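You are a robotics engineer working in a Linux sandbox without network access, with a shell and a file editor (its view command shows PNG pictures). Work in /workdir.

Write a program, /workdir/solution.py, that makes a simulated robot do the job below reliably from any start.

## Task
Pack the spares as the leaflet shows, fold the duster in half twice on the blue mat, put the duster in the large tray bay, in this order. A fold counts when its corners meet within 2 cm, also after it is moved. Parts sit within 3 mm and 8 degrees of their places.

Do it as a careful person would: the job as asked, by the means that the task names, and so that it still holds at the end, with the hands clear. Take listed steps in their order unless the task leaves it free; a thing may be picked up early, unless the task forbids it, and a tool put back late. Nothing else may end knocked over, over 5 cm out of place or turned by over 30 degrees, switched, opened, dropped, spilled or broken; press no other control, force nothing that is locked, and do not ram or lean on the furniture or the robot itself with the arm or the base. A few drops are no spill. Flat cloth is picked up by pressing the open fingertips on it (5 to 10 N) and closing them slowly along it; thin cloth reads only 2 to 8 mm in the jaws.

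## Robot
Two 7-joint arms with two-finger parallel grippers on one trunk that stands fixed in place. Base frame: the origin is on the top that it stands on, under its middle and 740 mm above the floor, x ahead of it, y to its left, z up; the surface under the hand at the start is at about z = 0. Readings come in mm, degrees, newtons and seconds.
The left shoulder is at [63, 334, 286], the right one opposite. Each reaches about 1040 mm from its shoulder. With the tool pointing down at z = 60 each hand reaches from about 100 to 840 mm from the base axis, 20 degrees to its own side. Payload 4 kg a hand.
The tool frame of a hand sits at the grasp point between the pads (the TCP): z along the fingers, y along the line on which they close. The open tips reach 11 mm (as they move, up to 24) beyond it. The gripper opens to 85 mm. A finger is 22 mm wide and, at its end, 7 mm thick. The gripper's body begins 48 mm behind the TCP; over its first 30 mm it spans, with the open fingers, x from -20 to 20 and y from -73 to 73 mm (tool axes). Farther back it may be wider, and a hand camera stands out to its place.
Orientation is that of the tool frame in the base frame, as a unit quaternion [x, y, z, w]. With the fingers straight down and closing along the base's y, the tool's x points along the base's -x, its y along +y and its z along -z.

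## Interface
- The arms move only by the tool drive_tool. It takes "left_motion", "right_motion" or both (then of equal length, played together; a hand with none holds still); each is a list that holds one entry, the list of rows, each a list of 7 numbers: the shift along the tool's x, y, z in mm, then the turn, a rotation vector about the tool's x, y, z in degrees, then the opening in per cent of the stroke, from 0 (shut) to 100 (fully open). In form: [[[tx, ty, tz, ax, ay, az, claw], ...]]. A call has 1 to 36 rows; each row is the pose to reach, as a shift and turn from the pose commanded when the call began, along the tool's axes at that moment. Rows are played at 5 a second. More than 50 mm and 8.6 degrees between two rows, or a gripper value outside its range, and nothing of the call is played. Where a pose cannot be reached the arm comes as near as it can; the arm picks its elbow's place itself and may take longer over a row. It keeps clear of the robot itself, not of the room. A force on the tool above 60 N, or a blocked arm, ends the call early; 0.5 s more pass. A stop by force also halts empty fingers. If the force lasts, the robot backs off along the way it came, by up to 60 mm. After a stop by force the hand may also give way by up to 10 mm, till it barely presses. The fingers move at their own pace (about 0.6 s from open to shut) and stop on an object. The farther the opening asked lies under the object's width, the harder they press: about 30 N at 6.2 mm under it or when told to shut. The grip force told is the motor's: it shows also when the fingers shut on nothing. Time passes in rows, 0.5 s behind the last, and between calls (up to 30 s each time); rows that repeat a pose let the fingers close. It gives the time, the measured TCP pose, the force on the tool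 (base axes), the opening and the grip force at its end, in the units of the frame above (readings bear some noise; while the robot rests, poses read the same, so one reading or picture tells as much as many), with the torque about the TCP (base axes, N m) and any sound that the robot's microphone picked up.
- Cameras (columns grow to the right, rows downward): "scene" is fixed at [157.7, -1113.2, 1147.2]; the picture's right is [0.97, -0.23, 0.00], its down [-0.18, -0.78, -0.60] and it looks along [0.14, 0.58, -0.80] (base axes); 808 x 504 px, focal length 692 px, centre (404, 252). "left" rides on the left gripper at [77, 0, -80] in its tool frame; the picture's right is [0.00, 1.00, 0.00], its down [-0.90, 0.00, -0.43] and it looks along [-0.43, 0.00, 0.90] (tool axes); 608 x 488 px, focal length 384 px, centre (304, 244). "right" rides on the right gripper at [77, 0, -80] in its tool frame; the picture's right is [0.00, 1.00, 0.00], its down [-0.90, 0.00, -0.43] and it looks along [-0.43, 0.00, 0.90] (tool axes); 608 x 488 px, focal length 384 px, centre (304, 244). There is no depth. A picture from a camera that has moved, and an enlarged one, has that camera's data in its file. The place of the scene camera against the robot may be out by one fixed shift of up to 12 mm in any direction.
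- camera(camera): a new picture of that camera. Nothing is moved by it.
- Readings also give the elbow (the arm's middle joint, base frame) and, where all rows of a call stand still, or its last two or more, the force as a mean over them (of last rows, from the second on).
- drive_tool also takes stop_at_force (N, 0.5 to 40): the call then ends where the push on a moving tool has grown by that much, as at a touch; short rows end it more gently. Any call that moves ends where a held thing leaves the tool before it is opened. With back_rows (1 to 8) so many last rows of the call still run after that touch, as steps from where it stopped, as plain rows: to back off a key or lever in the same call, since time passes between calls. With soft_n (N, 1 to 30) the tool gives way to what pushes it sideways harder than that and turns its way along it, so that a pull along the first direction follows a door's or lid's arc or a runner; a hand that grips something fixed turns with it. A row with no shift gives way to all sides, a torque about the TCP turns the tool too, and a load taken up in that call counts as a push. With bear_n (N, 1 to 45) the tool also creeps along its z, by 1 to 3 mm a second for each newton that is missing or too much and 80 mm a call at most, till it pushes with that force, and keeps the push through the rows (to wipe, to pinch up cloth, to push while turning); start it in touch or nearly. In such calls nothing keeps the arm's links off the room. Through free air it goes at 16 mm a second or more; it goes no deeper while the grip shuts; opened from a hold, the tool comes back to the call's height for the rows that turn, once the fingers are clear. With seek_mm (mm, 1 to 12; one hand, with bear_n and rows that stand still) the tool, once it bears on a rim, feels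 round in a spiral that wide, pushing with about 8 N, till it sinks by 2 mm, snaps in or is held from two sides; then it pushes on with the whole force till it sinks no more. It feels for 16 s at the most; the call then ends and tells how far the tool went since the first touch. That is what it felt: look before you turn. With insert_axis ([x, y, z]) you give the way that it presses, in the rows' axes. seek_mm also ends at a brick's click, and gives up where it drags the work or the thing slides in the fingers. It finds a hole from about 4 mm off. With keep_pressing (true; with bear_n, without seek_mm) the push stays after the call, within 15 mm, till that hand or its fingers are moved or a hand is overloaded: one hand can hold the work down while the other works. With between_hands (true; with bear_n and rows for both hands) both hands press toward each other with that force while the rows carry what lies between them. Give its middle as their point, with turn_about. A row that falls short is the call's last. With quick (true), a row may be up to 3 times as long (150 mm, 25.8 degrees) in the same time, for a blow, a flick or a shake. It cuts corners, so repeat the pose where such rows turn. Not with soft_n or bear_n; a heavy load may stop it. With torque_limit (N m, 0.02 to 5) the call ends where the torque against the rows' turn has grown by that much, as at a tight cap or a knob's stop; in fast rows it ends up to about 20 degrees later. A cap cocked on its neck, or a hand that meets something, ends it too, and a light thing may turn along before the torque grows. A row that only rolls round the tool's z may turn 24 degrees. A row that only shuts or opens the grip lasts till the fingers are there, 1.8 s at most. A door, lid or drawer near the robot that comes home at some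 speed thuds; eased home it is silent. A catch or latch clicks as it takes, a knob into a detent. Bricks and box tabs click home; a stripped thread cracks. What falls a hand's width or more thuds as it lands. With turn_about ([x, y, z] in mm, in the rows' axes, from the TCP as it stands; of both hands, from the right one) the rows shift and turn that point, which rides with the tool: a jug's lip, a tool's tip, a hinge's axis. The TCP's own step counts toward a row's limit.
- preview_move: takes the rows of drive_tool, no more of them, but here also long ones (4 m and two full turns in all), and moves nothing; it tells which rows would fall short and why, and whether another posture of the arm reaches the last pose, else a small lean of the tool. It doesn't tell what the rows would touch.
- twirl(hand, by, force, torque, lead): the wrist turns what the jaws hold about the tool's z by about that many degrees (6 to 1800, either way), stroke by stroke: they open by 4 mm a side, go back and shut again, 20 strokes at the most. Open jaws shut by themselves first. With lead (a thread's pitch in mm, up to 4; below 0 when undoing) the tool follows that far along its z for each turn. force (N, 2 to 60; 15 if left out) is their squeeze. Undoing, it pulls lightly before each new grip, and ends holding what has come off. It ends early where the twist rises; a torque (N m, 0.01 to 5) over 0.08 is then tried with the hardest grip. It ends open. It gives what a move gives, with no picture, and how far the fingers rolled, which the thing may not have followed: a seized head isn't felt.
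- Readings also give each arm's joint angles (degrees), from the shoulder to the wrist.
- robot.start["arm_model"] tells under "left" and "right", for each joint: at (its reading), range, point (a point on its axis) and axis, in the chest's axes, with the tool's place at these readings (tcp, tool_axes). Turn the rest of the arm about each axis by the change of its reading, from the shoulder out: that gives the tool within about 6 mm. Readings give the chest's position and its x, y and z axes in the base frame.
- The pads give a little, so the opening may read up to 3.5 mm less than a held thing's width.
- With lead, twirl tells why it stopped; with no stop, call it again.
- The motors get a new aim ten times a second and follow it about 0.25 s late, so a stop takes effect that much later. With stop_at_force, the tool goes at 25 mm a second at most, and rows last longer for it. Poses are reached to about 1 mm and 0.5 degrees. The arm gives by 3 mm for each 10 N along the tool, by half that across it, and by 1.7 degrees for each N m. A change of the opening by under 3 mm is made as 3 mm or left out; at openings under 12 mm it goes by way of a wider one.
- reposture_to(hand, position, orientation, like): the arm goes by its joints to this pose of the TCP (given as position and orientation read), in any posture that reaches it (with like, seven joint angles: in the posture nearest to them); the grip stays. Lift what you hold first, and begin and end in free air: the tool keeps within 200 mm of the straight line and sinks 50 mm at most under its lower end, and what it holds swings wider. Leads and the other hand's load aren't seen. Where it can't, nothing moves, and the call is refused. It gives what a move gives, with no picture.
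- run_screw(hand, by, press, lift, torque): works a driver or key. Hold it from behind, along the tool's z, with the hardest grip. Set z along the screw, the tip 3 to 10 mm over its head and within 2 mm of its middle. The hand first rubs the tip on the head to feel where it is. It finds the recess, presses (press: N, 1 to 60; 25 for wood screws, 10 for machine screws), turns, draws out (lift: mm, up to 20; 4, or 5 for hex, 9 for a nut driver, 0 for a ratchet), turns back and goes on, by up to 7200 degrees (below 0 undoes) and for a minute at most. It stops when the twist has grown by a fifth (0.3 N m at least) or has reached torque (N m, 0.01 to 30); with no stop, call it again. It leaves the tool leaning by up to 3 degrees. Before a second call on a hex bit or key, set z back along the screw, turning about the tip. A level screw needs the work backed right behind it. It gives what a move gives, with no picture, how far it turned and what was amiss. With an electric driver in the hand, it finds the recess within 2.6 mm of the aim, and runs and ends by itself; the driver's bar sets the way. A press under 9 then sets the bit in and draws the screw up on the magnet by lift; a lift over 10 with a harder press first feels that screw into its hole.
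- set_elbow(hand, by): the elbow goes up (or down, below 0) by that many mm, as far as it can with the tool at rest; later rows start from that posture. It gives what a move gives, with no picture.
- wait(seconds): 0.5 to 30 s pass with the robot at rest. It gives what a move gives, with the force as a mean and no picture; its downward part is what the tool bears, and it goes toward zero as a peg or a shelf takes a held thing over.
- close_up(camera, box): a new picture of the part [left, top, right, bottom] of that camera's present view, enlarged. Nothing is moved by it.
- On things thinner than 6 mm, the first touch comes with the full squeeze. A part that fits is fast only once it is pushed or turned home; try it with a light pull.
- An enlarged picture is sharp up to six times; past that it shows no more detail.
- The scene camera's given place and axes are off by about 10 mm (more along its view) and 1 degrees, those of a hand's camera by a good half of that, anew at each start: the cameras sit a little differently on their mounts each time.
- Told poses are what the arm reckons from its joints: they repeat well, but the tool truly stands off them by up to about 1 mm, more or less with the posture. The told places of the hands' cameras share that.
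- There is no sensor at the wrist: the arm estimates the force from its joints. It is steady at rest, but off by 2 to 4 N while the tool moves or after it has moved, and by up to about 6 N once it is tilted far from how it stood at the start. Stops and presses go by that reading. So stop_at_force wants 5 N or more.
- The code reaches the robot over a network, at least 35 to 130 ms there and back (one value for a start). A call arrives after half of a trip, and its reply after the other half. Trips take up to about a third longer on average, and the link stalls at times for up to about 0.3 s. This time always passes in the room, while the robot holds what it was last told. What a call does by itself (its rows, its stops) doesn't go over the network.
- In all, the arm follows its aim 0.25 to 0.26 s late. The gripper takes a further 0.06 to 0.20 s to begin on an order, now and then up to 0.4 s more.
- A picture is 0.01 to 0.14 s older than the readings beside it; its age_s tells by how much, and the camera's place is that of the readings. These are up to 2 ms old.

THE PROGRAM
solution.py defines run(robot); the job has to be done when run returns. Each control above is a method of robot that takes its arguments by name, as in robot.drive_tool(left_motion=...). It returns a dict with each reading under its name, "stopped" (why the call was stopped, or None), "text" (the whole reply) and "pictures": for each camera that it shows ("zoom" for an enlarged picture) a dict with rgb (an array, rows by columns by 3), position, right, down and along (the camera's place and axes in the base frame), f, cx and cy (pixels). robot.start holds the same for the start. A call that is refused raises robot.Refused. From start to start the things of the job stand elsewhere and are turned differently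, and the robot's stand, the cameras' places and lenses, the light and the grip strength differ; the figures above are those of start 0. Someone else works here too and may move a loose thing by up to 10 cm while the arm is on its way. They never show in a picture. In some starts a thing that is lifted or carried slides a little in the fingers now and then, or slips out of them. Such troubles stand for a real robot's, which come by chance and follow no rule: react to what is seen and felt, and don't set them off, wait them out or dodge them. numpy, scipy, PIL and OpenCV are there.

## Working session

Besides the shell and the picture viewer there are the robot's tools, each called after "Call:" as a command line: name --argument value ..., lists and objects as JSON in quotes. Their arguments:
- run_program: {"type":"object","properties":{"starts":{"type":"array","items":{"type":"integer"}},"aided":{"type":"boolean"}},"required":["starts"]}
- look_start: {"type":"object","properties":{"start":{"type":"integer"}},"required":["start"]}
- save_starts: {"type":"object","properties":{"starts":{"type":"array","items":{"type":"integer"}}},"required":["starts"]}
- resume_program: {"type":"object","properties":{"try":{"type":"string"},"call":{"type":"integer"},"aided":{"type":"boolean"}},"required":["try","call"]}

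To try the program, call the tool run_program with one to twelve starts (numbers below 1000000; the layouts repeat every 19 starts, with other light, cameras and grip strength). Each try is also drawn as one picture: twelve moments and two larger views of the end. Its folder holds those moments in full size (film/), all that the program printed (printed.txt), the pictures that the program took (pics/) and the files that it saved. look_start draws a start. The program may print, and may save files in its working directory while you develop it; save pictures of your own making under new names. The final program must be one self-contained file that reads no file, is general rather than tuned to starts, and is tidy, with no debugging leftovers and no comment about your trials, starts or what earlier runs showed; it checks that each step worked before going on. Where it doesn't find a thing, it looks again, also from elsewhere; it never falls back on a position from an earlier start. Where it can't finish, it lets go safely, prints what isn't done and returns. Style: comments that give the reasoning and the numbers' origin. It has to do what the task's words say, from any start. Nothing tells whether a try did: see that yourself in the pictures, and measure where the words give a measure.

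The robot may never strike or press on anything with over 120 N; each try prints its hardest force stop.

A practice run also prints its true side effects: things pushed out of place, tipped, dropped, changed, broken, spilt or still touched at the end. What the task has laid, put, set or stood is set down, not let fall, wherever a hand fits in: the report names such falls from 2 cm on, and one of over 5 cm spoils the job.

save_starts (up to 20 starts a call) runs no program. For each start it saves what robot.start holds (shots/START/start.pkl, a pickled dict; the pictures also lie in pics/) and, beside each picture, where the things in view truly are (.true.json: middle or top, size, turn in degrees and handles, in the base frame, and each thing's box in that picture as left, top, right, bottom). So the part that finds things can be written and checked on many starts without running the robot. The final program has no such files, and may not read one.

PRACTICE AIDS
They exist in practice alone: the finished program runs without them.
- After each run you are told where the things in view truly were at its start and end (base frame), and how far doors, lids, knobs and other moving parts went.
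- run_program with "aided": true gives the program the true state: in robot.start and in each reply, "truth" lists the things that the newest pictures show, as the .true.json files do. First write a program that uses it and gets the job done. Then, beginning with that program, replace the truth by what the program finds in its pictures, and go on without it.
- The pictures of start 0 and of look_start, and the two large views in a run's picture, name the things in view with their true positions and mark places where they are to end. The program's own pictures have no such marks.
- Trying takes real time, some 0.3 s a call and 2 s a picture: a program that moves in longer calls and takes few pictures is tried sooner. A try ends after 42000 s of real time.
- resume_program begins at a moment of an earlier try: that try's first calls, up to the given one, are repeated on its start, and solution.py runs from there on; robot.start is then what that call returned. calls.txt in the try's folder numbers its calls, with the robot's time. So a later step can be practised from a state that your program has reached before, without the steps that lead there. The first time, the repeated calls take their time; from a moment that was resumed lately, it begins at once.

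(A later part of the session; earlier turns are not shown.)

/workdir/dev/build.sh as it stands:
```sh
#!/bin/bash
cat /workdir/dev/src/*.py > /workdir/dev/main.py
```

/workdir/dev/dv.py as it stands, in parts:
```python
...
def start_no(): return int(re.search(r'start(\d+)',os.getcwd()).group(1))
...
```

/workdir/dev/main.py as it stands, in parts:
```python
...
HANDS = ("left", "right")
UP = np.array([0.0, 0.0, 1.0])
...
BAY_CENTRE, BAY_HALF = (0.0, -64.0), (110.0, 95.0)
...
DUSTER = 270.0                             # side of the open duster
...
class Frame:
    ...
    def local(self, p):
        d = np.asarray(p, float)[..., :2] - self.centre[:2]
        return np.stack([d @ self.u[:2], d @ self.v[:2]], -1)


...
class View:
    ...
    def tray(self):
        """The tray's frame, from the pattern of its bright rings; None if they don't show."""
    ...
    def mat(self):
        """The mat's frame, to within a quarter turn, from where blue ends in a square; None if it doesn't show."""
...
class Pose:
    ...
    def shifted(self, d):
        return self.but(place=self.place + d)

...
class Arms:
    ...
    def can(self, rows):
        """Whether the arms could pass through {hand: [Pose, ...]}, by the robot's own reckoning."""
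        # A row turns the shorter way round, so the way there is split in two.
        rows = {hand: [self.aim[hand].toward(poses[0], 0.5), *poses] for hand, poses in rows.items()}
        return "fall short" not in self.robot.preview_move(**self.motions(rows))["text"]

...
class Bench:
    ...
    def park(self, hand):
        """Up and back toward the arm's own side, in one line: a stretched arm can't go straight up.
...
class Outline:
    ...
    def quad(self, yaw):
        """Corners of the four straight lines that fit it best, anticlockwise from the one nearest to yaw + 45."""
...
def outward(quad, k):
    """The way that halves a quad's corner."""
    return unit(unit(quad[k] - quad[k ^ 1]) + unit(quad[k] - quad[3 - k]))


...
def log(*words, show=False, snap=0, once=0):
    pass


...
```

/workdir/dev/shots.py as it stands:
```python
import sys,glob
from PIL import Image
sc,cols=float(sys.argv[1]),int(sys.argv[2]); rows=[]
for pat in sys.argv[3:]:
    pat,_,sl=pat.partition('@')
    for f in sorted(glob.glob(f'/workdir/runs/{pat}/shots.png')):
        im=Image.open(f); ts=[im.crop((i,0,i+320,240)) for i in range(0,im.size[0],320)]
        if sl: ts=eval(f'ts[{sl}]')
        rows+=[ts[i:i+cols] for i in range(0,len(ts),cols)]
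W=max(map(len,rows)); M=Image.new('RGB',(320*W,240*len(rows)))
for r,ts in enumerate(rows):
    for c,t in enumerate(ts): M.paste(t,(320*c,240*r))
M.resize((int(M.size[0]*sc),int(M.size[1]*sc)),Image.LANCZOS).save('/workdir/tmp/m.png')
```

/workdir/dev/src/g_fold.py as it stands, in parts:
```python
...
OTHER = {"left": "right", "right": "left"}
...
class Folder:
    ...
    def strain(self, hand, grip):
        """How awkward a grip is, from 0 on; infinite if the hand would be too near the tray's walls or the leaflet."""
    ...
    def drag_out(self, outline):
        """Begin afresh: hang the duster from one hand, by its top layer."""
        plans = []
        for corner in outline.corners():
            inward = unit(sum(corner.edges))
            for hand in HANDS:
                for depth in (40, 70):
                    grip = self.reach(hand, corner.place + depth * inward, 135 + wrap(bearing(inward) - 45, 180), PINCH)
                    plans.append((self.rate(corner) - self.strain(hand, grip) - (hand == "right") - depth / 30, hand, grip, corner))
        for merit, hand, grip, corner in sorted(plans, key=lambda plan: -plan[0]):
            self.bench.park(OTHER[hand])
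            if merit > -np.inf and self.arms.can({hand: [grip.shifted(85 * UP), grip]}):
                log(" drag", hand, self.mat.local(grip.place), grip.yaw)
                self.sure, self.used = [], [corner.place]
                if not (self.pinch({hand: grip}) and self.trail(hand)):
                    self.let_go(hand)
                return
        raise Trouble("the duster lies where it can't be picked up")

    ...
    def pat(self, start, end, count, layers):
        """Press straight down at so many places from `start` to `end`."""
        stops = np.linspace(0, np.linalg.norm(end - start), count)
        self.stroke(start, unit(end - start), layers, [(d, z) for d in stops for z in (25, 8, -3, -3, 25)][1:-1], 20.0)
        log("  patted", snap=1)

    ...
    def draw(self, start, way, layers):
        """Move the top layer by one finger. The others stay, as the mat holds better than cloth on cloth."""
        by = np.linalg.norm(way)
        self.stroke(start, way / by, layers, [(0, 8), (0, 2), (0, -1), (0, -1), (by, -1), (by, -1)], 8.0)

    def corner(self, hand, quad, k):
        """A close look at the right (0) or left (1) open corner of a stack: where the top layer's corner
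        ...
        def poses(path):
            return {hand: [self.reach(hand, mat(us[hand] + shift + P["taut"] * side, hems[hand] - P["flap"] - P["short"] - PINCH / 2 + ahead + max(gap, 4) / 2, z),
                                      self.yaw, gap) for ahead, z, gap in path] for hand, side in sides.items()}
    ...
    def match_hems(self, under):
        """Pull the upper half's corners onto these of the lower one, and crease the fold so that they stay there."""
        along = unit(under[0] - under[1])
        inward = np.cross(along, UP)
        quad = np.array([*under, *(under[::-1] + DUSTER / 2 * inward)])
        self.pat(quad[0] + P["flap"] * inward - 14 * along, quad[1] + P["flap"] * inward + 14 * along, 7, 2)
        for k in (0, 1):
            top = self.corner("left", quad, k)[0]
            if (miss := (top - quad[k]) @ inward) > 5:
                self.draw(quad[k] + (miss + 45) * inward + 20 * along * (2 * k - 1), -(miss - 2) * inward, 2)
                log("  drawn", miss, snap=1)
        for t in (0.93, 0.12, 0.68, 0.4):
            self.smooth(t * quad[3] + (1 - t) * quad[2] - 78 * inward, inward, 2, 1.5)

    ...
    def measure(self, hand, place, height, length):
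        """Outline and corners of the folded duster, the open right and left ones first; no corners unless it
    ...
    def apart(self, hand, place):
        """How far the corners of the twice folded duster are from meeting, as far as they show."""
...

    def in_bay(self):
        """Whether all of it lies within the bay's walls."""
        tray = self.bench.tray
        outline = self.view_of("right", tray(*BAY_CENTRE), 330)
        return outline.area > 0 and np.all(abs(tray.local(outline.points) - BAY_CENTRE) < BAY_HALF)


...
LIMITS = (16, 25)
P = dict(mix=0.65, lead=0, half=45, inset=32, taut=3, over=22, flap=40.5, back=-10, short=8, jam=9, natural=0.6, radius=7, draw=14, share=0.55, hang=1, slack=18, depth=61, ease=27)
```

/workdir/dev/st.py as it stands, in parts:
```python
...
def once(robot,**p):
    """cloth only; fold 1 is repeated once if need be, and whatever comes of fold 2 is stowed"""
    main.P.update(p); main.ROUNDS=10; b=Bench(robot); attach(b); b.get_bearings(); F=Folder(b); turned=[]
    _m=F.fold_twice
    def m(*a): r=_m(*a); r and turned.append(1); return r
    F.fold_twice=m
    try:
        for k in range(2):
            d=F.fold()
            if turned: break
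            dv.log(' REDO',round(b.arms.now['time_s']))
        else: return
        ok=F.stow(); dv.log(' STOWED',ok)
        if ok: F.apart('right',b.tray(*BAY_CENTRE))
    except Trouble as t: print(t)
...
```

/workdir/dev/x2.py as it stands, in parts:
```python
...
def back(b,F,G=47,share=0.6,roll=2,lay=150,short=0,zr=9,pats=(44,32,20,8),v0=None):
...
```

Call:
resume_program --try "175_start24" --call 98 --aided true

```text
start 24: the program ran to its end; ended at 471 s after 127 calls; force stops 0; side effects: none; picture: runs/185_start24/film.png
truly, at the start (base frame, mm): spares tray middle [389.0, -438.0, 12.0], turned -45.0 degrees; red wire nozzle middle [598.0, -587.0, 23.0], turned -48.0 degrees; yellow wire nozzle middle [369.0, -655.0, 23.0], turned -57.0 degrees; green wire nozzle middle [518.0, -644.0, 23.0], turned -29.0 degrees; spare sensor middle [605.0, -453.0, 23.0], turned -54.0 degrees; oil dropper middle [685.0, -488.0, 37.0], turned -17.0 degrees; grease pot middle [466.0, -682.0, 16.0], turned -34.0 degrees; test wire spool middle [532.0, -559.0, 17.0], turned -41.0 degrees; fuse pack middle [566.0, -499.0, 16.0], turned -11.0 degrees; duster middle [184.0, -192.0, 23.0], its own corners [[86.0, -217.0, 16.0], [173.0, -241.0, 5.0], [193.0, -240.0, 18.0], [220.0, -118.0, 4.0]], 24% lying open; blue mat top [159.0, -202.0, 3.0], turned -45.0 degrees; large tray bay top [344.0, -483.0, 4.0], turned -45.0 degrees; leaflet middle [588.0, -138.0, 133.0], turned -33.0 degrees
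truly, at the end (base frame, mm): spares tray middle [389.0, -438.0, 12.0], turned -45.0 degrees; red wire nozzle middle [598.0, -587.0, 23.0], turned -48.0 degrees; yellow wire nozzle middle [369.0, -655.0, 23.0], turned -57.0 degrees; green wire nozzle middle [518.0, -644.0, 23.0], turned -29.0 degrees; spare sensor middle [605.0, -453.0, 23.0], turned -54.0 degrees; oil dropper middle [685.0, -488.0, 37.0], turned -17.0 degrees; grease pot middle [466.0, -682.0, 16.0], turned -34.0 degrees; test wire spool middle [532.0, -559.0, 17.0], turned -41.0 degrees; fuse pack middle [566.0, -499.0, 16.0], turned -11.0 degrees; duster middle [365.0, -501.0, 10.0], its own corners [[376.0, -418.0, 14.0], [362.0, -410.0, 11.0], [359.0, -411.0, 11.0], [363.0, -410.0, 5.0]], 25% lying open; blue mat top [159.0, -202.0, 3.0], turned -45.0 degrees; large tray bay top [344.0, -483.0, 4.0], turned -45.0 degrees; leaflet middle [595.0, -132.0, 133.0], turned -35.0 degrees
5,178,5 147,177,16 -119,181,16 -118,182,4 |275
  patted 155,178,4 146,187,14 -123,158,15 -118,182,4 |280
  corner 0 [153.5 179.4] [144.2 186.8] [153.9 177.9] 155,178,4 146,187,14 -123,158,15 -118,182,4 |280
  corner 1 [-123.1  181.8] [-123.5  158.3] [-118.6  183.3] 155,178,4 146,187,14 -123,158,15 -118,182,4 |280
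  drawn 23.48 155,178,4 147,188,13 -116,178,12 -118,182,4 |273
  smoothed 155,178,4 145,189,15 -117,177,12 -118,182,4 |273
  smoothed 155,178,4 145,189,15 -116,178,12 -118,182,4 |273
  smoothed 155,178,4 150,178,14 -117,170,14 -118,182,4 |273
  smoothed 155,178,4 150,178,14 -117,167,14 -118,182,4 |273
 measure [273.7 124.4 274.2 136. ] [3.3 2.7 5.5 8.3] 7.25 True 155,178,4 150,178,14 -117,167,14 -118,182,4 |273
  corner 0 [151.9 181.6] [148.4 178.1] [153.9 178.5] 155,178,4 150,178,14 -117,167,14 -118,182,4 |273
  corner 1 [-121.8  180.5] [-117.6  170.6] [-117.8  183.5] 155,178,4 150,178,14 -117,167,14 -118,182,4 |273
 HALF 5.18 12.51
  taken 61 10.84 4.4 121,157,9 91,179,44 -117,167,14 -118,182,4 |240
  turned 35 -115,174,19 -122,178,9 -123,175,9 -118,182,4 |17
  smoothed -114,179,15 -122,179,8 -124,174,9 -118,182,4 |12
  smoothed -112,181,13 -122,179,8 -124,174,9 -118,182,4 |14
  corner 1 [-120.4  176.2] [-113.9  179.4] [-124.4  175.2] -112,181,13 -122,179,8 -124,174,9 -118,182,4 |14
  drawn [-6.5 -3.2] -118,178,17 -123,179,9 -124,174,9 -118,182,4 |14
  corner 1 [-120.4  176.2] [-118.9  176.4] [-117.3  183.2] -118,178,17 -123,179,9 -124,174,9 -118,182,4 |14
 measure [138.8 134.7 135.2 139.2] [3.5 2.4 1.3 2.1] 3.36 True -118,178,17 -123,179,9 -124,174,9 -118,182,4 |14
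  corner 1 [-125.4  182.3] [-119.6  176.8] [-117.9  183.5] -118,178,17 -123,179,9 -124,174,9 -118,182,4 |14
 APART left 6.85 7.88 -118,178,17 -123,179,9 -124,174,9 -118,182,4 |14
 measure [138.3 134.  134.7 139.9] [3.8 2.8 0.7 2.2] 4.05 True -118,178,17 -123,179,9 -124,174,9 -118,182,4 |14
  arched -113,179,14 -123,179,8 -124,174,9 -118,182,4 |13
  taken 61 0 8.4 -106,178,13 -121,178,8 -122,174,9 -116,181,4 |17
  gate 8.4 145,40,17 130,44,8 126,40,8 133,41,4 |20
  landed 7.9 311,-2,13 293,-5,11 291,-9,12 293,-5,5 |21
  opened 309,-1,13 292,-4,10 291,-9,11 293,-5,5 |19
  patted 308,-2,14 292,-6,11 291,-9,11 293,-5,5 |19
 measure [139.6 134.6 132.1 139.7] [3.5 4.8 2.1 1.3] 3.3 True 308,-2,14 292,-6,11 291,-9,11 293,-5,5 |19
  corner 1 [292.   -1.4] [308.4  -2.6] [291.5  -9.4] 308,-2,14 292,-6,11 291,-9,11 293,-5,5 |19
 APART right 18.24 16.45 308,-2,14 292,-6,11 291,-9,11 293,-5,5 |19
```

```bash
cd /workdir; python3 dev/shots.py 0.9 4 '185_*'
```

```text
(no output)
```

View /workdir/tmp/m.png

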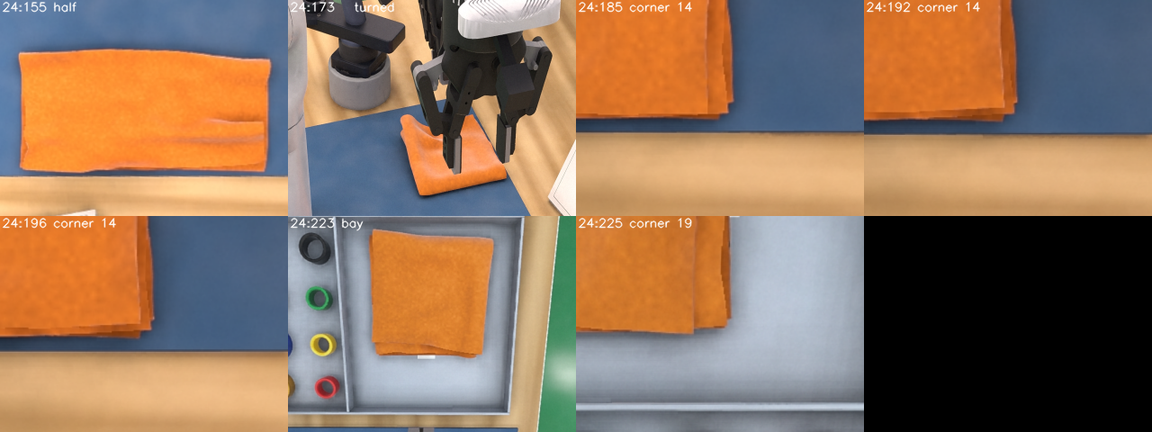

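```bash
cd /workdir; python3 - <<'E'
p='dev/src/g_fold.py'; s=open(p).read()
s=s.replace('''        self.pat(quad[0] + P["flap"]''','''        P["pats"] and self.pat(quad[0] + P["flap"]''').replace("P = dict(","P = dict(pats=0, ").replace("short=8,","short=3,").replace("mix=0.65","mix=0.5").replace("share=0.55, hang=1","share=0.5, hang=0")
s=s.replace('''    def in_bay(self):''','''    def touch_up(self):
        """Carrying draws the top layer back. Pull it out again. Gives how far the corners are from meeting."""
        middle = self.bench.tray(*BAY_CENTRE)
        for _ in range(2):
            if (quad := self.measure("right", middle, 330, DUSTER / 2 + 3)[1]) is None:
                break
            top, other = self.corner("right", quad, 1)
            if (other - top) @ outward(quad, 1) < 0 or np.linalg.norm(other - top) < 10:
                break
            self.draw(top - 38 * outward(quad, 1), 0.8 * (other - top), 5)
            log("  drawn", self.mat.local(other - top + self.mat.centre), snap=1)
        return self.apart("right", middle)

    def in_bay(self):''')
s=s.replace('''        for hand in HANDS:
            self.bench.park(OTHER[hand])
            for yaw in (*square, *yaws):
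                rows = poses(hand, yaw)
                above = rows[0].shifted(45 * UP)
                if self.strain(hand, rows[len(rows) // 2]) < np.inf and self.arms.can({hand: [above, rows[2], rows[-2]]}):
''','''        for hand in HANDS:
            for yaw in (*square, *yaws):
                rows = poses(hand, yaw)
                if self.strain(hand, rows[len(rows) // 2]) == np.inf:
                    continue
                self.bench.park(OTHER[hand])
                above = rows[0].shifted(45 * UP)
                if self.arms.can({hand: [above, rows[2], rows[-2]]}):
''')
open(p,'w').write(s)
p='dev/st.py'; s=open(p).read()
s=s.replace("if ok: F.apart('right',b.tray(*BAY_CENTRE))","if ok: F.touch_up()").replace("main.ROUNDS=10","main.ROUNDS=9")
open(p,'w').write(s)
E
bash dev/build.sh; cp -r dev/src dev/src_16a
cat > solution.py <<'E'
import sys; sys.path.insert(0,'/workdir/dev')
import st, dv
def run(robot):
    n=dv.start_no(); st.once(robot,slack=25,hang=n%2,share=.5+.05*(n%2),**(dict(pats=1,short=7) if n%3==0 else {}))
E
```

```text
(no output)
```

Call:
run_program --starts '[28,29,30,31,32,33,34,35,36,38,41,43]' --aided true

```text
start 28: the program ran to its end; ended at 688 s after 305 calls; force stops 0; side effects: none; picture: runs/186_start28/film.png
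truly, at the start (base frame, mm): spares tray middle [354.0, -403.0, 12.0], turned -45.0 degrees; red wire nozzle middle [556.0, -579.0, 23.0], turned -59.0 degrees; yellow wire nozzle middle [342.0, -650.0, 23.0], turned -50.0 degrees; green wire nozzle middle [552.0, -517.0, 23.0], turned -19.0 degrees; spare sensor middle [527.0, -463.0, 23.0], turned -31.0 degrees; oil dropper middle [606.0, -474.0, 37.0], turned -43.0 degrees; grease pot middle [410.0, -589.0, 16.0], turned -84.0 degrees; test wire spool middle [490.0, -496.0, 17.0], turned -53.0 degrees; fuse pack middle [462.0, -541.0, 16.0], turned -55.0 degrees; duster middle [148.0, -157.0, 23.0], its own corners [[51.0, -182.0, 16.0], [137.0, -205.0, 5.0], [158.0, -205.0, 18.0], [185.0, -83.0, 4.0]], 24% lying open; blue mat top [124.0, -166.0, 3.0], turned -45.0 degrees; large tray bay top [309.0, -448.0, 4.0], turned -45.0 degrees; leaflet middle [575.0, -81.0, 133.0], turned -63.0 degrees
truly, at the end (base frame, mm): spares tray middle [354.0, -403.0, 12.0], turned -45.0 degrees; red wire nozzle middle [556.0, -579.0, 23.0], turned -59.0 degrees; yellow wire nozzle middle [342.0, -650.0, 23.0], turned -50.0 degrees; green wire nozzle middle [552.0, -517.0, 23.0], turned -19.0 degrees; spare sensor middle [527.0, -463.0, 23.0], turned -31.0 degrees; oil dropper middle [606.0, -474.0, 37.0], turned -43.0 degrees; grease pot middle [410.0, -589.0, 16.0], turned -84.0 degrees; test wire spool middle [490.0, -496.0, 17.0], turned -53.0 degrees; fuse pack middle [462.0, -541.0, 16.0], turned -55.0 degrees; duster middle [177.0, -139.0, 6.0], its own corners [[173.0, 52.0, 6.0], [-5.0, -144.0, 8.0], [188.0, -317.0, 21.0], [359.0, -123.0, 4.0]], 93% lying open; blue mat top [124.0, -166.0, 3.0], turned -45.0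 degrees; large tray bay top [309.0, -448.0, 4.0], turned -45.0 degrees; leaflet middle [575.0, -81.0, 133.0], turned -63.0 degrees
the duster could not be spread flat

start 29: the program crashed; ended at 873 s after 376 calls; force stops 0; side effects: none; picture: runs/186_start29/film.png
truly, at the start (base frame, mm): spares tray middle [354.0, -403.0, 12.0], turned -45.0 degrees; red wire nozzle middle [553.0, -585.0, 23.0], turned -61.0 degrees; yellow wire nozzle middle [408.0, -583.0, 23.0], turned -62.0 degrees; green wire nozzle middle [376.0, -639.0, 23.0], turned -57.0 degrees; spare sensor middle [549.0, -464.0, 23.0], turned -45.0 degrees; oil dropper middle [599.0, -555.0, 37.0], turned -60.0 degrees; grease pot middle [427.0, -663.0, 16.0], turned -32.0 degrees; test wire spool middle [489.0, -510.0, 17.0], turned -55.0 degrees; fuse pack middle [451.0, -550.0, 16.0], turned -40.0 degrees; duster middle [148.0, -157.0, 23.0], its own corners [[51.0, -182.0, 16.0], [137.0, -205.0, 5.0], [158.0, -205.0, 18.0], [185.0, -83.0, 4.0]], 24% lying open; blue mat top [124.0, -166.0, 3.0], turned -45.0 degrees; large tray bay top [309.0, -448.0, 4.0], turned -45.0 degrees; leaflet middle [590.0, -187.0, 133.0], turned -44.0 degrees
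truly, at the end (base frame, mm): spares tray middle [354.0, -403.0, 12.0], turned -45.0 degrees; red wire nozzle middle [553.0, -585.0, 23.0], turned -61.0 degrees; yellow wire nozzle middle [408.0, -583.0, 23.0], turned -62.0 degrees; green wire nozzle middle [376.0, -639.0, 23.0], turned -57.0 degrees; spare sensor middle [549.0, -464.0, 23.0], turned -45.0 degrees; oil dropper middle [599.0, -555.0, 37.0], turned -60.0 degrees; grease pot middle [427.0, -663.0, 16.0], turned -32.0 degrees; test wire spool middle [489.0, -510.0, 17.0], turned -55.0 degrees; fuse pack middle [451.0, -550.0, 16.0], turned -40.0 degrees; duster middle [177.0, -87.0, 5.0], its own corners [[366.0, -92.0, 1.0], [178.0, 71.0, 3.0], [-9.0, -83.0, 12.0], [175.0, -267.0, 24.0]], 96% lying open; blue mat top [124.0, -166.0, 3.0], turned -45.0 degrees; large tray bay top [309.0, -448.0, 4.0], turned -45.0 degrees; leaflet middle [597.0, -184.0, 133.0], turned -46.0 degrees
Traceback (most recent call last):
  File "solution.py", line 4, in run
    n=dv.start_no(); st.once(robot,slack=25,hang=n%2,share=.5+.05*(n%2),**(dict(pats=1,short=7) if n%3==0 else {}))
                     ~~~~~~~^^^^^^^^^^^^^^^^^^^^^^^^^^^^^^^^^^^^^^^^^^^^^^^^^^^^^^^^^^^^^^^^^^^^^^^^^^^^^^^^^^^^^^^
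  File "/workdir/dev/st.py", line 57, in once
    d=F.fold()
  File "/workdir/dev/main.py", line 1853, in fold
    under = self.fold_once(self.spread())
                           ~~~~~~~~~~~^^
  File "/workdir/dev/main.py", line 1591, in spread
    outline = self.straighten(self.survey())
  File "/workdir/dev/main.py", line 1571, in straighten
    mend(*fault, 1)
    ~~~~^^^^^^^^^^^
  File "/workdir/dev/main.py", line 1646, in roll_out
    self.stroke(corner, way, layers, path[:-1], 8.0)
    ~~~~~~~~~~~^^^^^^^^^^^^^^^^^^^^^^^^^^^^^^^^^^^^^
  File "/workdir/dev/main.py", line 1638, in stroke
    self.work(way, lambda hand, yaw: [self.pressing(hand, origin + d * way, yaw, layers, z) for d, z in path], step, self.yaw)
    ~~~~~~~~~^^^^^^^^^^^^^^^^^^^^^^^^^^^^^^^^^^^^^^^^^^^^^^^^^^^^^^^^^^^^^^^^^^^^^^^^^^^^^^^^^^^^^^^^^^^^^^^^^^^^^^^^^^^^^^^^^
  File "/workdir/dev/main.py", line 1629, in work
    self.arms.go(step, -self.mat.v, **{hand: rows[1:]})
    ~~~~~~~~~~~~^^^^^^^^^^^^^^^^^^^^^^^^^^^^^^^^^^^^^^^
  File "/workdir/dev/main.py", line 577, in go
    return self.play({hand: r[1:] for hand, r in rows.items()}, **options)
           ~~~~~~~~~^^^^^^^^^^^^^^^^^^^^^^^^^^^^^^^^^^^^^^^^^^^^^^^^^^^^^^
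  File "/workdir/dev/dv.py", line 52, in play
    ok=_play(s,rows,**o)
  File "/workdir/dev/main.py", line 532, in play
    self.now = self.robot.drive_tool(**self.motions(chunk), **options)
               ~~~~~~~~~~~~~~~~~~~~~^^^^^^^^^^^^^^^^^^^^^^^^^^^^^^^^^^
  File "/workdir/dev/dv.py", line 28, in f
    CALLS[0]+=1; r=a(*x,**y)
                   ~^^^^^^^^
Refused: row 2 steps farther than a row can; nothing moved

start 30: the program ran to its end; ended at 1023 s after 448 calls; force stops 0; side effects: none; picture: runs/186_start30/film.png
truly, at the start (base frame, mm): spares tray middle [354.0, -403.0, 12.0], turned -45.0 degrees; red wire nozzle middle [521.0, -623.0, 23.0], turned -38.0 degrees; yellow wire nozzle middle [402.0, -568.0, 23.0], turned -74.0 degrees; green wire nozzle middle [565.0, -534.0, 23.0], turned -72.0 degrees; spare sensor middle [593.0, -405.0, 23.0], turned -43.0 degrees; oil dropper middle [672.0, -420.0, 37.0], turned -43.0 degrees; grease pot middle [377.0, -630.0, 16.0], turned -66.0 degrees; test wire spool middle [503.0, -507.0, 17.0], turned -62.0 degrees; fuse pack middle [476.0, -572.0, 16.0], turned -38.0 degrees; duster middle [148.0, -157.0, 23.0], its own corners [[51.0, -182.0, 16.0], [137.0, -205.0, 5.0], [158.0, -205.0, 18.0], [185.0, -83.0, 4.0]], 24% lying open; large tray bay top [309.0, -448.0, 4.0], turned -45.0 degrees; leaflet middle [603.0, -113.0, 133.0], turned -47.0 degrees
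truly, at the end (base frame, mm): spares tray middle [354.0, -403.0, 12.0], turned -45.0 degrees; red wire nozzle middle [521.0, -623.0, 23.0], turned -38.0 degrees; yellow wire nozzle middle [402.0, -568.0, 23.0], turned -74.0 degrees; green wire nozzle middle [565.0, -534.0, 23.0], turned -72.0 degrees; spare sensor middle [593.0, -405.0, 23.0], turned -43.0 degrees; oil dropper middle [672.0, -420.0, 37.0], turned -43.0 degrees; grease pot middle [377.0, -630.0, 16.0], turned -66.0 degrees; test wire spool middle [503.0, -507.0, 17.0], turned -62.0 degrees; fuse pack middle [476.0, -572.0, 16.0], turned -38.0 degrees; duster middle [199.0, -109.0, 9.0], its own corners [[127.0, 11.0, 8.0], [321.0, -161.0, 12.0], [349.0, -153.0, 7.0], [145.0, 22.0, 17.0]], 48% lying open; blue mat top [124.0, -166.0, 3.0], turned -45.0 degrees; large tray bay top [309.0, -448.0, 4.0], turned -45.0 degrees

start 31: the program ran to its end; ended at 510 s after 233 calls; force stops 0; side effects: none; picture: runs/186_start31/film.png
truly, at the start (base frame, mm): spares tray middle [354.0, -403.0, 12.0], turned -45.0 degrees; red wire nozzle middle [525.0, -610.0, 23.0], turned -6.0 degrees; yellow wire nozzle middle [372.0, -654.0, 23.0], turned -81.0 degrees; green wire nozzle middle [570.0, -536.0, 23.0], turned -37.0 degrees; spare sensor middle [568.0, -404.0, 23.0], turned -69.0 degrees; oil dropper middle [628.0, -465.0, 37.0], turned -70.0 degrees; grease pot middle [453.0, -645.0, 16.0], turned -52.0 degrees; test wire spool middle [482.0, -499.0, 17.0], turned -47.0 degrees; fuse pack middle [417.0, -584.0, 16.0], turned -64.0 degrees; duster middle [148.0, -157.0, 23.0], its own corners [[51.0, -182.0, 16.0], [137.0, -205.0, 5.0], [158.0, -205.0, 18.0], [185.0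, -83.0, 4.0]], 24% lying open; blue mat top [124.0, -166.0, 3.0], turned -45.0 degrees; large tray bay top [309.0, -448.0, 4.0], turned -45.0 degrees; leaflet middle [591.0, -110.0, 133.0], turned -61.0 degrees
truly, at the end (base frame, mm): spares tray middle [354.0, -403.0, 12.0], turned -45.0 degrees; red wire nozzle middle [525.0, -610.0, 23.0], turned -6.0 degrees; yellow wire nozzle middle [372.0, -654.0, 23.0], turned -81.0 degrees; green wire nozzle middle [570.0, -536.0, 23.0], turned -37.0 degrees; spare sensor middle [568.0, -404.0, 23.0], turned -69.0 degrees; oil dropper middle [628.0, -465.0, 37.0], turned -70.0 degrees; grease pot middle [453.0, -645.0, 16.0], turned -52.0 degrees; test wire spool middle [482.0, -499.0, 17.0], turned -47.0 degrees; fuse pack middle [417.0, -584.0, 16.0], turned -64.0 degrees; duster middle [210.0, -91.0, 6.0], its own corners [[23.0, -87.0, 4.0], [222.0, -276.0, 11.0], [384.0, -109.0, 12.0], [210.0, 80.0, 29.0]], 90% lying open; blue mat top [124.0, -166.0, 3.0], turned -45.0 degrees; large tray bay top [309.0, -448.0, 4.0], turned -45.0 degrees; leaflet middle [591.0, -110.0, 133.0], turned -61.0 degrees

start 32: the program ran to its end; ended at 852 s after 398 calls; force stops 2, the hardest at 91 N; side effects: none; picture: runs/186_start32/film.png
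truly, at the start (base frame, mm): spares tray middle [354.0, -403.0, 12.0], turned -45.0 degrees; red wire nozzle middle [559.0, -437.0, 23.0], turned -19.0 degrees; yellow wire nozzle middle [373.0, -596.0, 23.0], turned -33.0 degrees; green wire nozzle middle [507.0, -633.0, 23.0], turned -28.0 degrees; spare sensor middle [578.0, -351.0, 23.0], turned -45.0 degrees; oil dropper middle [514.0, -552.0, 37.0], turned -20.0 degrees; grease pot middle [397.0, -645.0, 16.0], turned -48.0 degrees; test wire spool middle [492.0, -475.0, 17.0], turned -36.0 degrees; fuse pack middle [448.0, -601.0, 16.0], turned -58.0 degrees; duster middle [148.0, -157.0, 23.0], its own corners [[51.0, -182.0, 16.0], [137.0, -205.0, 5.0], [158.0, -205.0, 18.0], [185.0, -83.0, 4.0]], 24% lying open; blue mat top [124.0, -166.0, 3.0], turned -45.0 degrees; large tray bay top [309.0, -448.0, 4.0], turned -45.0 degrees; leaflet middle [603.0, -146.0, 133.0], turned -39.0 degrees
truly, at the end (base frame, mm): spares tray middle [354.0, -403.0, 12.0], turned -45.0 degrees; red wire nozzle middle [559.0, -437.0, 23.0], turned -19.0 degrees; yellow wire nozzle middle [373.0, -596.0, 23.0], turned -33.0 degrees; green wire nozzle middle [507.0, -633.0, 23.0], turned -28.0 degrees; spare sensor middle [578.0, -351.0, 23.0], turned -45.0 degrees; oil dropper middle [514.0, -552.0, 37.0], turned -20.0 degrees; grease pot middle [397.0, -645.0, 16.0], turned -48.0 degrees; test wire spool middle [492.0, -475.0, 17.0], turned -36.0 degrees; fuse pack middle [448.0, -601.0, 16.0], turned -58.0 degrees; duster middle [215.0, -93.0, 7.0], its own corners [[332.0, -167.0, 12.0], [349.0, -148.0, 9.0], [159.0, 45.0, 13.0], [167.0, 32.0, 10.0]], 44% lying open; blue mat top [124.0, -166.0, 3.0], turned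 -45.0 degrees; large tray bay top [309.0, -448.0, 4.0], turned -45.0 degrees; leaflet middle [603.0, -146.0, 133.0], turned -39.0 degrees

start 33: the program ran to its end; ended at 1241 s after 513 calls; force stops 0; side effects: none; picture: runs/186_start33/film.png
truly, at the start (base frame, mm): spares tray middle [354.0, -403.0, 12.0], turned -45.0 degrees; red wire nozzle middle [533.0, -617.0, 23.0], turned -32.0 degrees; yellow wire nozzle middle [360.0, -636.0, 23.0], turned -33.0 degrees; green wire nozzle middle [491.0, -592.0, 23.0], turned -45.0 degrees; spare sensor middle [532.0, -480.0, 23.0], turned -50.0 degrees; oil dropper middle [661.0, -452.0, 37.0], turned -53.0 degrees; grease pot middle [431.0, -642.0, 16.0], turned -54.0 degrees; test wire spool middle [595.0, -417.0, 17.0], turned -19.0 degrees; fuse pack middle [493.0, -501.0, 16.0], turned -59.0 degrees; duster middle [148.0, -157.0, 23.0], its own corners [[51.0, -182.0, 16.0], [137.0, -205.0, 5.0], [158.0, -205.0, 18.0], [185.0, -83.0, 4.0]], 24% lying open; blue mat top [124.0, -166.0, 3.0], turned -45.0 degrees; large tray bay top [309.0, -448.0, 4.0], turned -45.0 degrees; leaflet middle [593.0, -137.0, 133.0], turned -58.0 degrees
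truly, at the end (base frame, mm): spares tray middle [354.0, -403.0, 12.0], turned -45.0 degrees; red wire nozzle middle [533.0, -617.0, 23.0], turned -32.0 degrees; yellow wire nozzle middle [360.0, -636.0, 23.0], turned -33.0 degrees; green wire nozzle middle [491.0, -592.0, 23.0], turned -45.0 degrees; spare sensor middle [532.0, -480.0, 23.0], turned -50.0 degrees; oil dropper middle [661.0, -452.0, 37.0], turned -53.0 degrees; grease pot middle [431.0, -642.0, 16.0], turned -54.0 degrees; test wire spool middle [595.0, -417.0, 17.0], turned -19.0 degrees; fuse pack middle [493.0, -501.0, 16.0], turned -59.0 degrees; duster middle [115.0, -171.0, 16.0], its own corners [[106.0, -164.0, 16.0], [92.0, -42.0, 5.0], [13.0, -136.0, 4.0], [156.0, -325.0, 11.0]], 37% lying open; blue mat top [124.0, -166.0, 3.0], turned -45.0 degrees; large tray bay top [309.0, -448.0, 4.0], turned -45.0 degrees; leaflet middle [593.0, -137.0, 133.0], turned -58.0 degrees
the duster could not be spread flat

start 34: the program ran to its end; ended at 851 s after 366 calls; force stops 0; side effects: none; picture: runs/186_start34/film.png
truly, at the start (base frame, mm): spares tray middle [354.0, -403.0, 12.0], turned -45.0 degrees; red wire nozzle middle [513.0, -630.0, 23.0], turned -35.0 degrees; yellow wire nozzle middle [381.0, -624.0, 23.0], turned -56.0 degrees; green wire nozzle middle [582.0, -563.0, 23.0], turned -51.0 degrees; spare sensor middle [600.0, -420.0, 23.0], turned -26.0 degrees; oil dropper middle [652.0, -438.0, 37.0], turned -16.0 degrees; grease pot middle [445.0, -651.0, 16.0], turned -62.0 degrees; test wire spool middle [493.0, -518.0, 17.0], turned -52.0 degrees; fuse pack middle [449.0, -560.0, 16.0], turned -26.0 degrees; duster middle [148.0,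 -157.0, 23.0], its own corners [[51.0, -182.0, 16.0], [137.0, -205.0, 5.0], [158.0, -205.0, 18.0], [185.0, -83.0, 4.0]], 24% lying open; blue mat top [124.0, -166.0, 3.0], turned -45.0 degrees; large tray bay top [309.0, -448.0, 4.0], turned -45.0 degrees; leaflet middle [580.0, -145.0, 133.0], turned -46.0 degrees
truly, at the end (base frame, mm): spares tray middle [354.0, -403.0, 12.0], turned -45.0 degrees; red wire nozzle middle [513.0, -630.0, 23.0], turned -35.0 degrees; yellow wire nozzle middle [381.0, -624.0, 23.0], turned -56.0 degrees; green wire nozzle middle [582.0, -563.0, 23.0], turned -51.0 degrees; spare sensor middle [600.0, -420.0, 23.0], turned -26.0 degrees; oil dropper middle [652.0, -438.0, 37.0], turned -16.0 degrees; grease pot middle [445.0, -651.0, 16.0], turned -62.0 degrees; test wire spool middle [493.0, -518.0, 17.0], turned -52.0 degrees; fuse pack middle [449.0, -560.0, 16.0], turned -26.0 degrees; duster middle [227.0, -125.0, 6.0], its own corners [[205.0, 56.0, 10.0], [399.0, -133.0, 15.0], [247.0, -310.0, 6.0], [40.0, -132.0, 4.0]], 92% lying open; blue mat top [124.0, -166.0, 3.0], turned -45.0 degrees; large tray bay top [309.0, -448.0, 4.0], turned -45.0 degrees; leaflet middle [580.0, -145.0, 133.0], turned -46.0 degrees

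start 35: the program ran to its end; ended at 925 s after 415 calls; force stops 0; side effects: none; picture: runs/186_start35/film.png
truly, at the start (base frame, mm): spares tray middle [354.0, -403.0, 12.0], turned -45.0 degrees; red wire nozzle middle [538.0, -580.0, 23.0], turned -46.0 degrees; yellow wire nozzle middle [400.0, -603.0, 23.0], turned -41.0 degrees; green wire nozzle middle [507.0, -629.0, 23.0], turned -16.0 degrees; spare sensor middle [611.0, -355.0, 23.0], turned -37.0 degrees; oil dropper middle [649.0, -449.0, 37.0], turned -8.0 degrees; grease pot middle [406.0, -674.0, 16.0], turned -32.0 degrees; test wire spool middle [490.0, -501.0, 17.0], turned -52.0 degrees; fuse pack middle [481.0, -567.0, 16.0], turned -61.0 degrees; duster middle [148.0, -157.0, 23.0], its own corners [[51.0, -182.0, 16.0], [137.0, -205.0, 5.0], [158.0, -205.0, 18.0], [185.0, -83.0, 4.0]], 24% lying open; blue mat top [124.0, -166.0, 3.0], turned -45.0 degrees; large tray bay top [309.0, -448.0, 4.0], turned -45.0 degrees; leaflet middle [603.0, -126.0, 133.0], turned -52.0 degrees
truly, at the end (base frame, mm): spares tray middle [354.0, -403.0, 12.0], turned -45.0 degrees; red wire nozzle middle [538.0, -580.0, 23.0], turned -46.0 degrees; yellow wire nozzle middle [400.0, -603.0, 23.0], turned -41.0 degrees; green wire nozzle middle [507.0, -629.0, 23.0], turned -16.0 degrees; spare sensor middle [611.0, -355.0, 23.0], turned -37.0 degrees; oil dropper middle [649.0, -449.0, 37.0], turned -8.0 degrees; grease pot middle [406.0, -674.0, 16.0], turned -32.0 degrees; test wire spool middle [490.0, -501.0, 17.0], turned -52.0 degrees; fuse pack middle [481.0, -567.0, 16.0], turned -61.0 degrees; duster middle [228.0, -93.0, 8.0], its own corners [[364.0,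 -152.0, 4.0], [176.0, 26.0, 24.0], [170.0, 41.0, 4.0], [361.0, -148.0, 5.0]], 46% lying open; blue mat top [124.0, -166.0, 3.0], turned -45.0 degrees; large tray bay top [309.0, -448.0, 4.0], turned -45.0 degrees

start 36: the program ran to its end; ended at 855 s after 379 calls; force stops 0; side effects: none; picture: runs/186_start36/film.png
truly, at the start (base frame, mm): spares tray middle [389.0, -438.0, 12.0], turned -45.0 degrees; red wire nozzle middle [565.0, -654.0, 23.0], turned -68.0 degrees; yellow wire nozzle middle [430.0, -607.0, 23.0], turned -25.0 degrees; green wire nozzle middle [585.0, -617.0, 23.0], turned -65.0 degrees; spare sensor middle [617.0, -457.0, 23.0], turned -24.0 degrees; oil dropper middle [612.0, -564.0, 37.0], turned -26.0 degrees; grease pot middle [404.0, -663.0, 16.0], turned -78.0 degrees; test wire spool middle [542.0, -519.0, 17.0], turned -28.0 degrees; fuse pack middle [501.0, -570.0, 16.0], turned -75.0 degrees; duster middle [184.0, -192.0, 23.0], its own corners [[86.0, -217.0, 16.0], [173.0, -241.0, 5.0], [193.0, -240.0, 18.0], [220.0, -118.0, 4.0]], 24% lying open; blue mat top [159.0, -201.0, 3.0], turned -45.0 degrees; large tray bay top [344.0, -483.0, 4.0], turned -45.0 degrees; leaflet middle [577.0, -175.0, 133.0], turned -51.0 degrees
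truly, at the end (base frame, mm): spares tray middle [389.0, -438.0, 12.0], turned -45.0 degrees; red wire nozzle middle [565.0, -654.0, 23.0], turned -68.0 degrees; yellow wire nozzle middle [430.0, -607.0, 23.0], turned -25.0 degrees; green wire nozzle middle [585.0, -617.0, 23.0], turned -65.0 degrees; spare sensor middle [617.0, -457.0, 23.0], turned -24.0 degrees; oil dropper middle [612.0, -564.0, 37.0], turned -26.0 degrees; grease pot middle [404.0, -663.0, 16.0], turned -78.0 degrees; test wire spool middle [542.0, -519.0, 17.0], turned -28.0 degrees; fuse pack middle [501.0, -570.0, 16.0], turned -75.0 degrees; duster middle [253.0, -137.0, 6.0], its own corners [[433.0, -157.0, 16.0], [244.0, -319.0, 11.0], [63.0, -117.0, 4.0], [260.0, 26.0, 1.0]], 92% lying open; blue mat top [159.0, -201.0, 3.0], turned -45.0 degrees; large tray bay top [344.0, -483.0, 4.0], turned -45.0 degrees; leaflet middle [577.0, -175.0, 133.0], turned -51.0 degrees

start 38: the program ran to its end; ended at 749 s after 364 calls; force stops 0; side effects: none; picture: runs/186_start38/film.png
truly, at the start (base frame, mm): spares tray middle [389.0, -438.0, 12.0], turned -45.0 degrees; red wire nozzle middle [609.0, -462.0, 23.0], turned -26.0 degrees; yellow wire nozzle middle [434.0, -600.0, 23.0], turned -18.0 degrees; green wire nozzle middle [576.0, -572.0, 23.0], turned -57.0 degrees; spare sensor middle [660.0, -409.0, 23.0], turned -68.0 degrees; oil dropper middle [600.0, -630.0, 37.0], turned -82.0 degrees; grease pot middle [522.0, -691.0, 16.0], turned -14.0 degrees; test wire spool middle [541.0, -516.0, 17.0], turned -57.0 degrees; fuse pack middle [498.0, -552.0, 16.0], turned -34.0 degrees; duster middle [184.0, -192.0, 23.0], its own corners [[86.0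, -217.0, 16.0], [173.0, -241.0, 5.0], [193.0, -240.0, 18.0], [220.0, -118.0, 4.0]], 24% lying open; blue mat top [159.0, -201.0, 3.0], turned -45.0 degrees; large tray bay top [344.0, -483.0, 4.0], turned -45.0 degrees; leaflet middle [567.0, -94.0, 133.0], turned -63.0 degrees
truly, at the end (base frame, mm): spares tray middle [389.0, -438.0, 12.0], turned -45.0 degrees; red wire nozzle middle [609.0, -462.0, 23.0], turned -26.0 degrees; yellow wire nozzle middle [434.0, -600.0, 23.0], turned -18.0 degrees; green wire nozzle middle [576.0, -572.0, 23.0], turned -57.0 degrees; spare sensor middle [660.0, -409.0, 23.0], turned -68.0 degrees; oil dropper middle [600.0, -630.0, 37.0], turned -82.0 degrees; grease pot middle [522.0, -691.0, 16.0], turned -14.0 degrees; test wire spool middle [541.0, -516.0, 17.0], turned -57.0 degrees; fuse pack middle [498.0, -552.0, 16.0], turned -34.0 degrees; duster middle [237.0, -120.0, 9.0], its own corners [[160.0, 0.0, 7.0], [167.0, 5.0, 18.0], [350.0, -183.0, 6.0], [371.0, -167.0, 17.0]], 42% lying open; blue mat top [159.0, -201.0, 3.0], turned -45.0 degrees; large tray bay top [344.0, -483.0, 4.0], turned -45.0 degrees

start 41: the program ran to its end; ended at 389 s after 172 calls; force stops 0; side effects: none; picture: runs/186_start41/film.png
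truly, at the start (base frame, mm): spares tray middle [389.0, -438.0, 12.0], turned -45.0 degrees; red wire nozzle middle [581.0, -627.0, 23.0], turned -62.0 degrees; yellow wire nozzle middle [387.0, -651.0, 23.0], turned -61.0 degrees; green wire nozzle middle [572.0, -583.0, 23.0], turned -32.0 degrees; spare sensor middle [640.0, -463.0, 23.0], turned -20.0 degrees; oil dropper middle [648.0, -558.0, 37.0], turned -32.0 degrees; grease pot middle [454.0, -704.0, 16.0], turned -15.0 degrees; test wire spool middle [543.0, -535.0, 17.0], turned -78.0 degrees; fuse pack middle [472.0, -638.0, 16.0], turned -56.0 degrees; duster middle [184.0, -192.0, 23.0], its own corners [[86.0, -217.0, 16.0], [173.0, -241.0, 5.0], [193.0, -240.0, 18.0], [220.0, -118.0, 4.0]], 24% lying open; blue mat top [159.0, -201.0, 3.0], turned -45.0 degrees; large tray bay top [344.0, -483.0, 4.0], turned -45.0 degrees; leaflet middle [614.0, -139.0, 133.0], turned -54.0 degrees
truly, at the end (base frame, mm): spares tray middle [389.0, -438.0, 12.0], turned -45.0 degrees; red wire nozzle middle [581.0, -627.0, 23.0], turned -62.0 degrees; yellow wire nozzle middle [387.0, -651.0, 23.0], turned -61.0 degrees; green wire nozzle middle [572.0, -583.0, 23.0], turned -32.0 degrees; spare sensor middle [640.0, -463.0, 23.0], turned -20.0 degrees; oil dropper middle [648.0, -558.0, 37.0], turned -32.0 degrees; grease pot middle [454.0, -704.0, 16.0], turned -15.0 degrees; test wire spool middle [543.0, -535.0, 17.0], turned -78.0 degrees; fuse pack middle [472.0, -638.0, 16.0], turned -56.0 degrees; duster middle [250.0, -150.0, 5.0], its own corners [[243.0, -344.0, 4.0], [64.0, -141.0, 4.0], [252.0, 40.0, 3.0], [435.0, -160.0, 1.0]], 95% lying open; blue mat top [159.0, -201.0, 3.0], turned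 -45.0 degrees; large tray bay top [344.0, -483.0, 4.0], turned -45.0 degrees; leaflet middle [614.0, -139.0, 133.0], turned -54.0 degrees

start 43: the program ran to its end; ended at 1050 s after 495 calls; force stops 0; side effects: none; picture: runs/186_start43/film.png
truly, at the start (base frame, mm): spares tray middle [389.0, -438.0, 12.0], turned -45.0 degrees; red wire nozzle middle [598.0, -587.0, 23.0], turned -48.0 degrees; yellow wire nozzle middle [369.0, -655.0, 23.0], turned -57.0 degrees; green wire nozzle middle [518.0, -644.0, 23.0], turned -29.0 degrees; spare sensor middle [605.0, -453.0, 23.0], turned -54.0 degrees; oil dropper middle [685.0, -488.0, 37.0], turned -17.0 degrees; grease pot middle [466.0, -682.0, 16.0], turned -34.0 degrees; test wire spool middle [532.0, -559.0, 17.0], turned -41.0 degrees; fuse pack middle [566.0, -499.0, 16.0], turned -11.0 degrees; duster middle [184.0, -192.0, 23.0], its own corners [[86.0, -217.0, 16.0], [173.0, -241.0, 5.0], [193.0, -240.0, 18.0], [220.0, -118.0, 4.0]], 24% lying open; blue mat top [159.0, -202.0, 3.0], turned -45.0 degrees; large tray bay top [344.0, -483.0, 4.0], turned -45.0 degrees; leaflet middle [588.0, -138.0, 133.0], turned -33.0 degrees
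truly, at the end (base frame, mm): spares tray middle [389.0, -438.0, 12.0], turned -45.0 degrees; red wire nozzle middle [598.0, -587.0, 23.0], turned -48.0 degrees; yellow wire nozzle middle [369.0, -655.0, 23.0], turned -57.0 degrees; green wire nozzle middle [518.0, -644.0, 23.0], turned -29.0 degrees; spare sensor middle [605.0, -453.0, 23.0], turned -54.0 degrees; oil dropper middle [685.0, -488.0, 37.0], turned -17.0 degrees; grease pot middle [466.0, -682.0, 16.0], turned -34.0 degrees; test wire spool middle [532.0, -559.0, 17.0], turned -41.0 degrees; fuse pack middle [566.0, -499.0, 16.0], turned -11.0 degrees; duster middle [255.0, -143.0, 7.0], its own corners [[385.0, -203.0, 21.0], [387.0, -204.0, 4.0], [210.0, -1.0, 17.0], [210.0, -9.0, 21.0]], 48% lying open; blue mat top [159.0, -202.0, 3.0], turned -45.0 degrees; large tray bay top [344.0, -483.0, 4.0], turned -45.0 degrees; leaflet middle [582.0, -95.0, 133.0], turned -25.0 degrees
```

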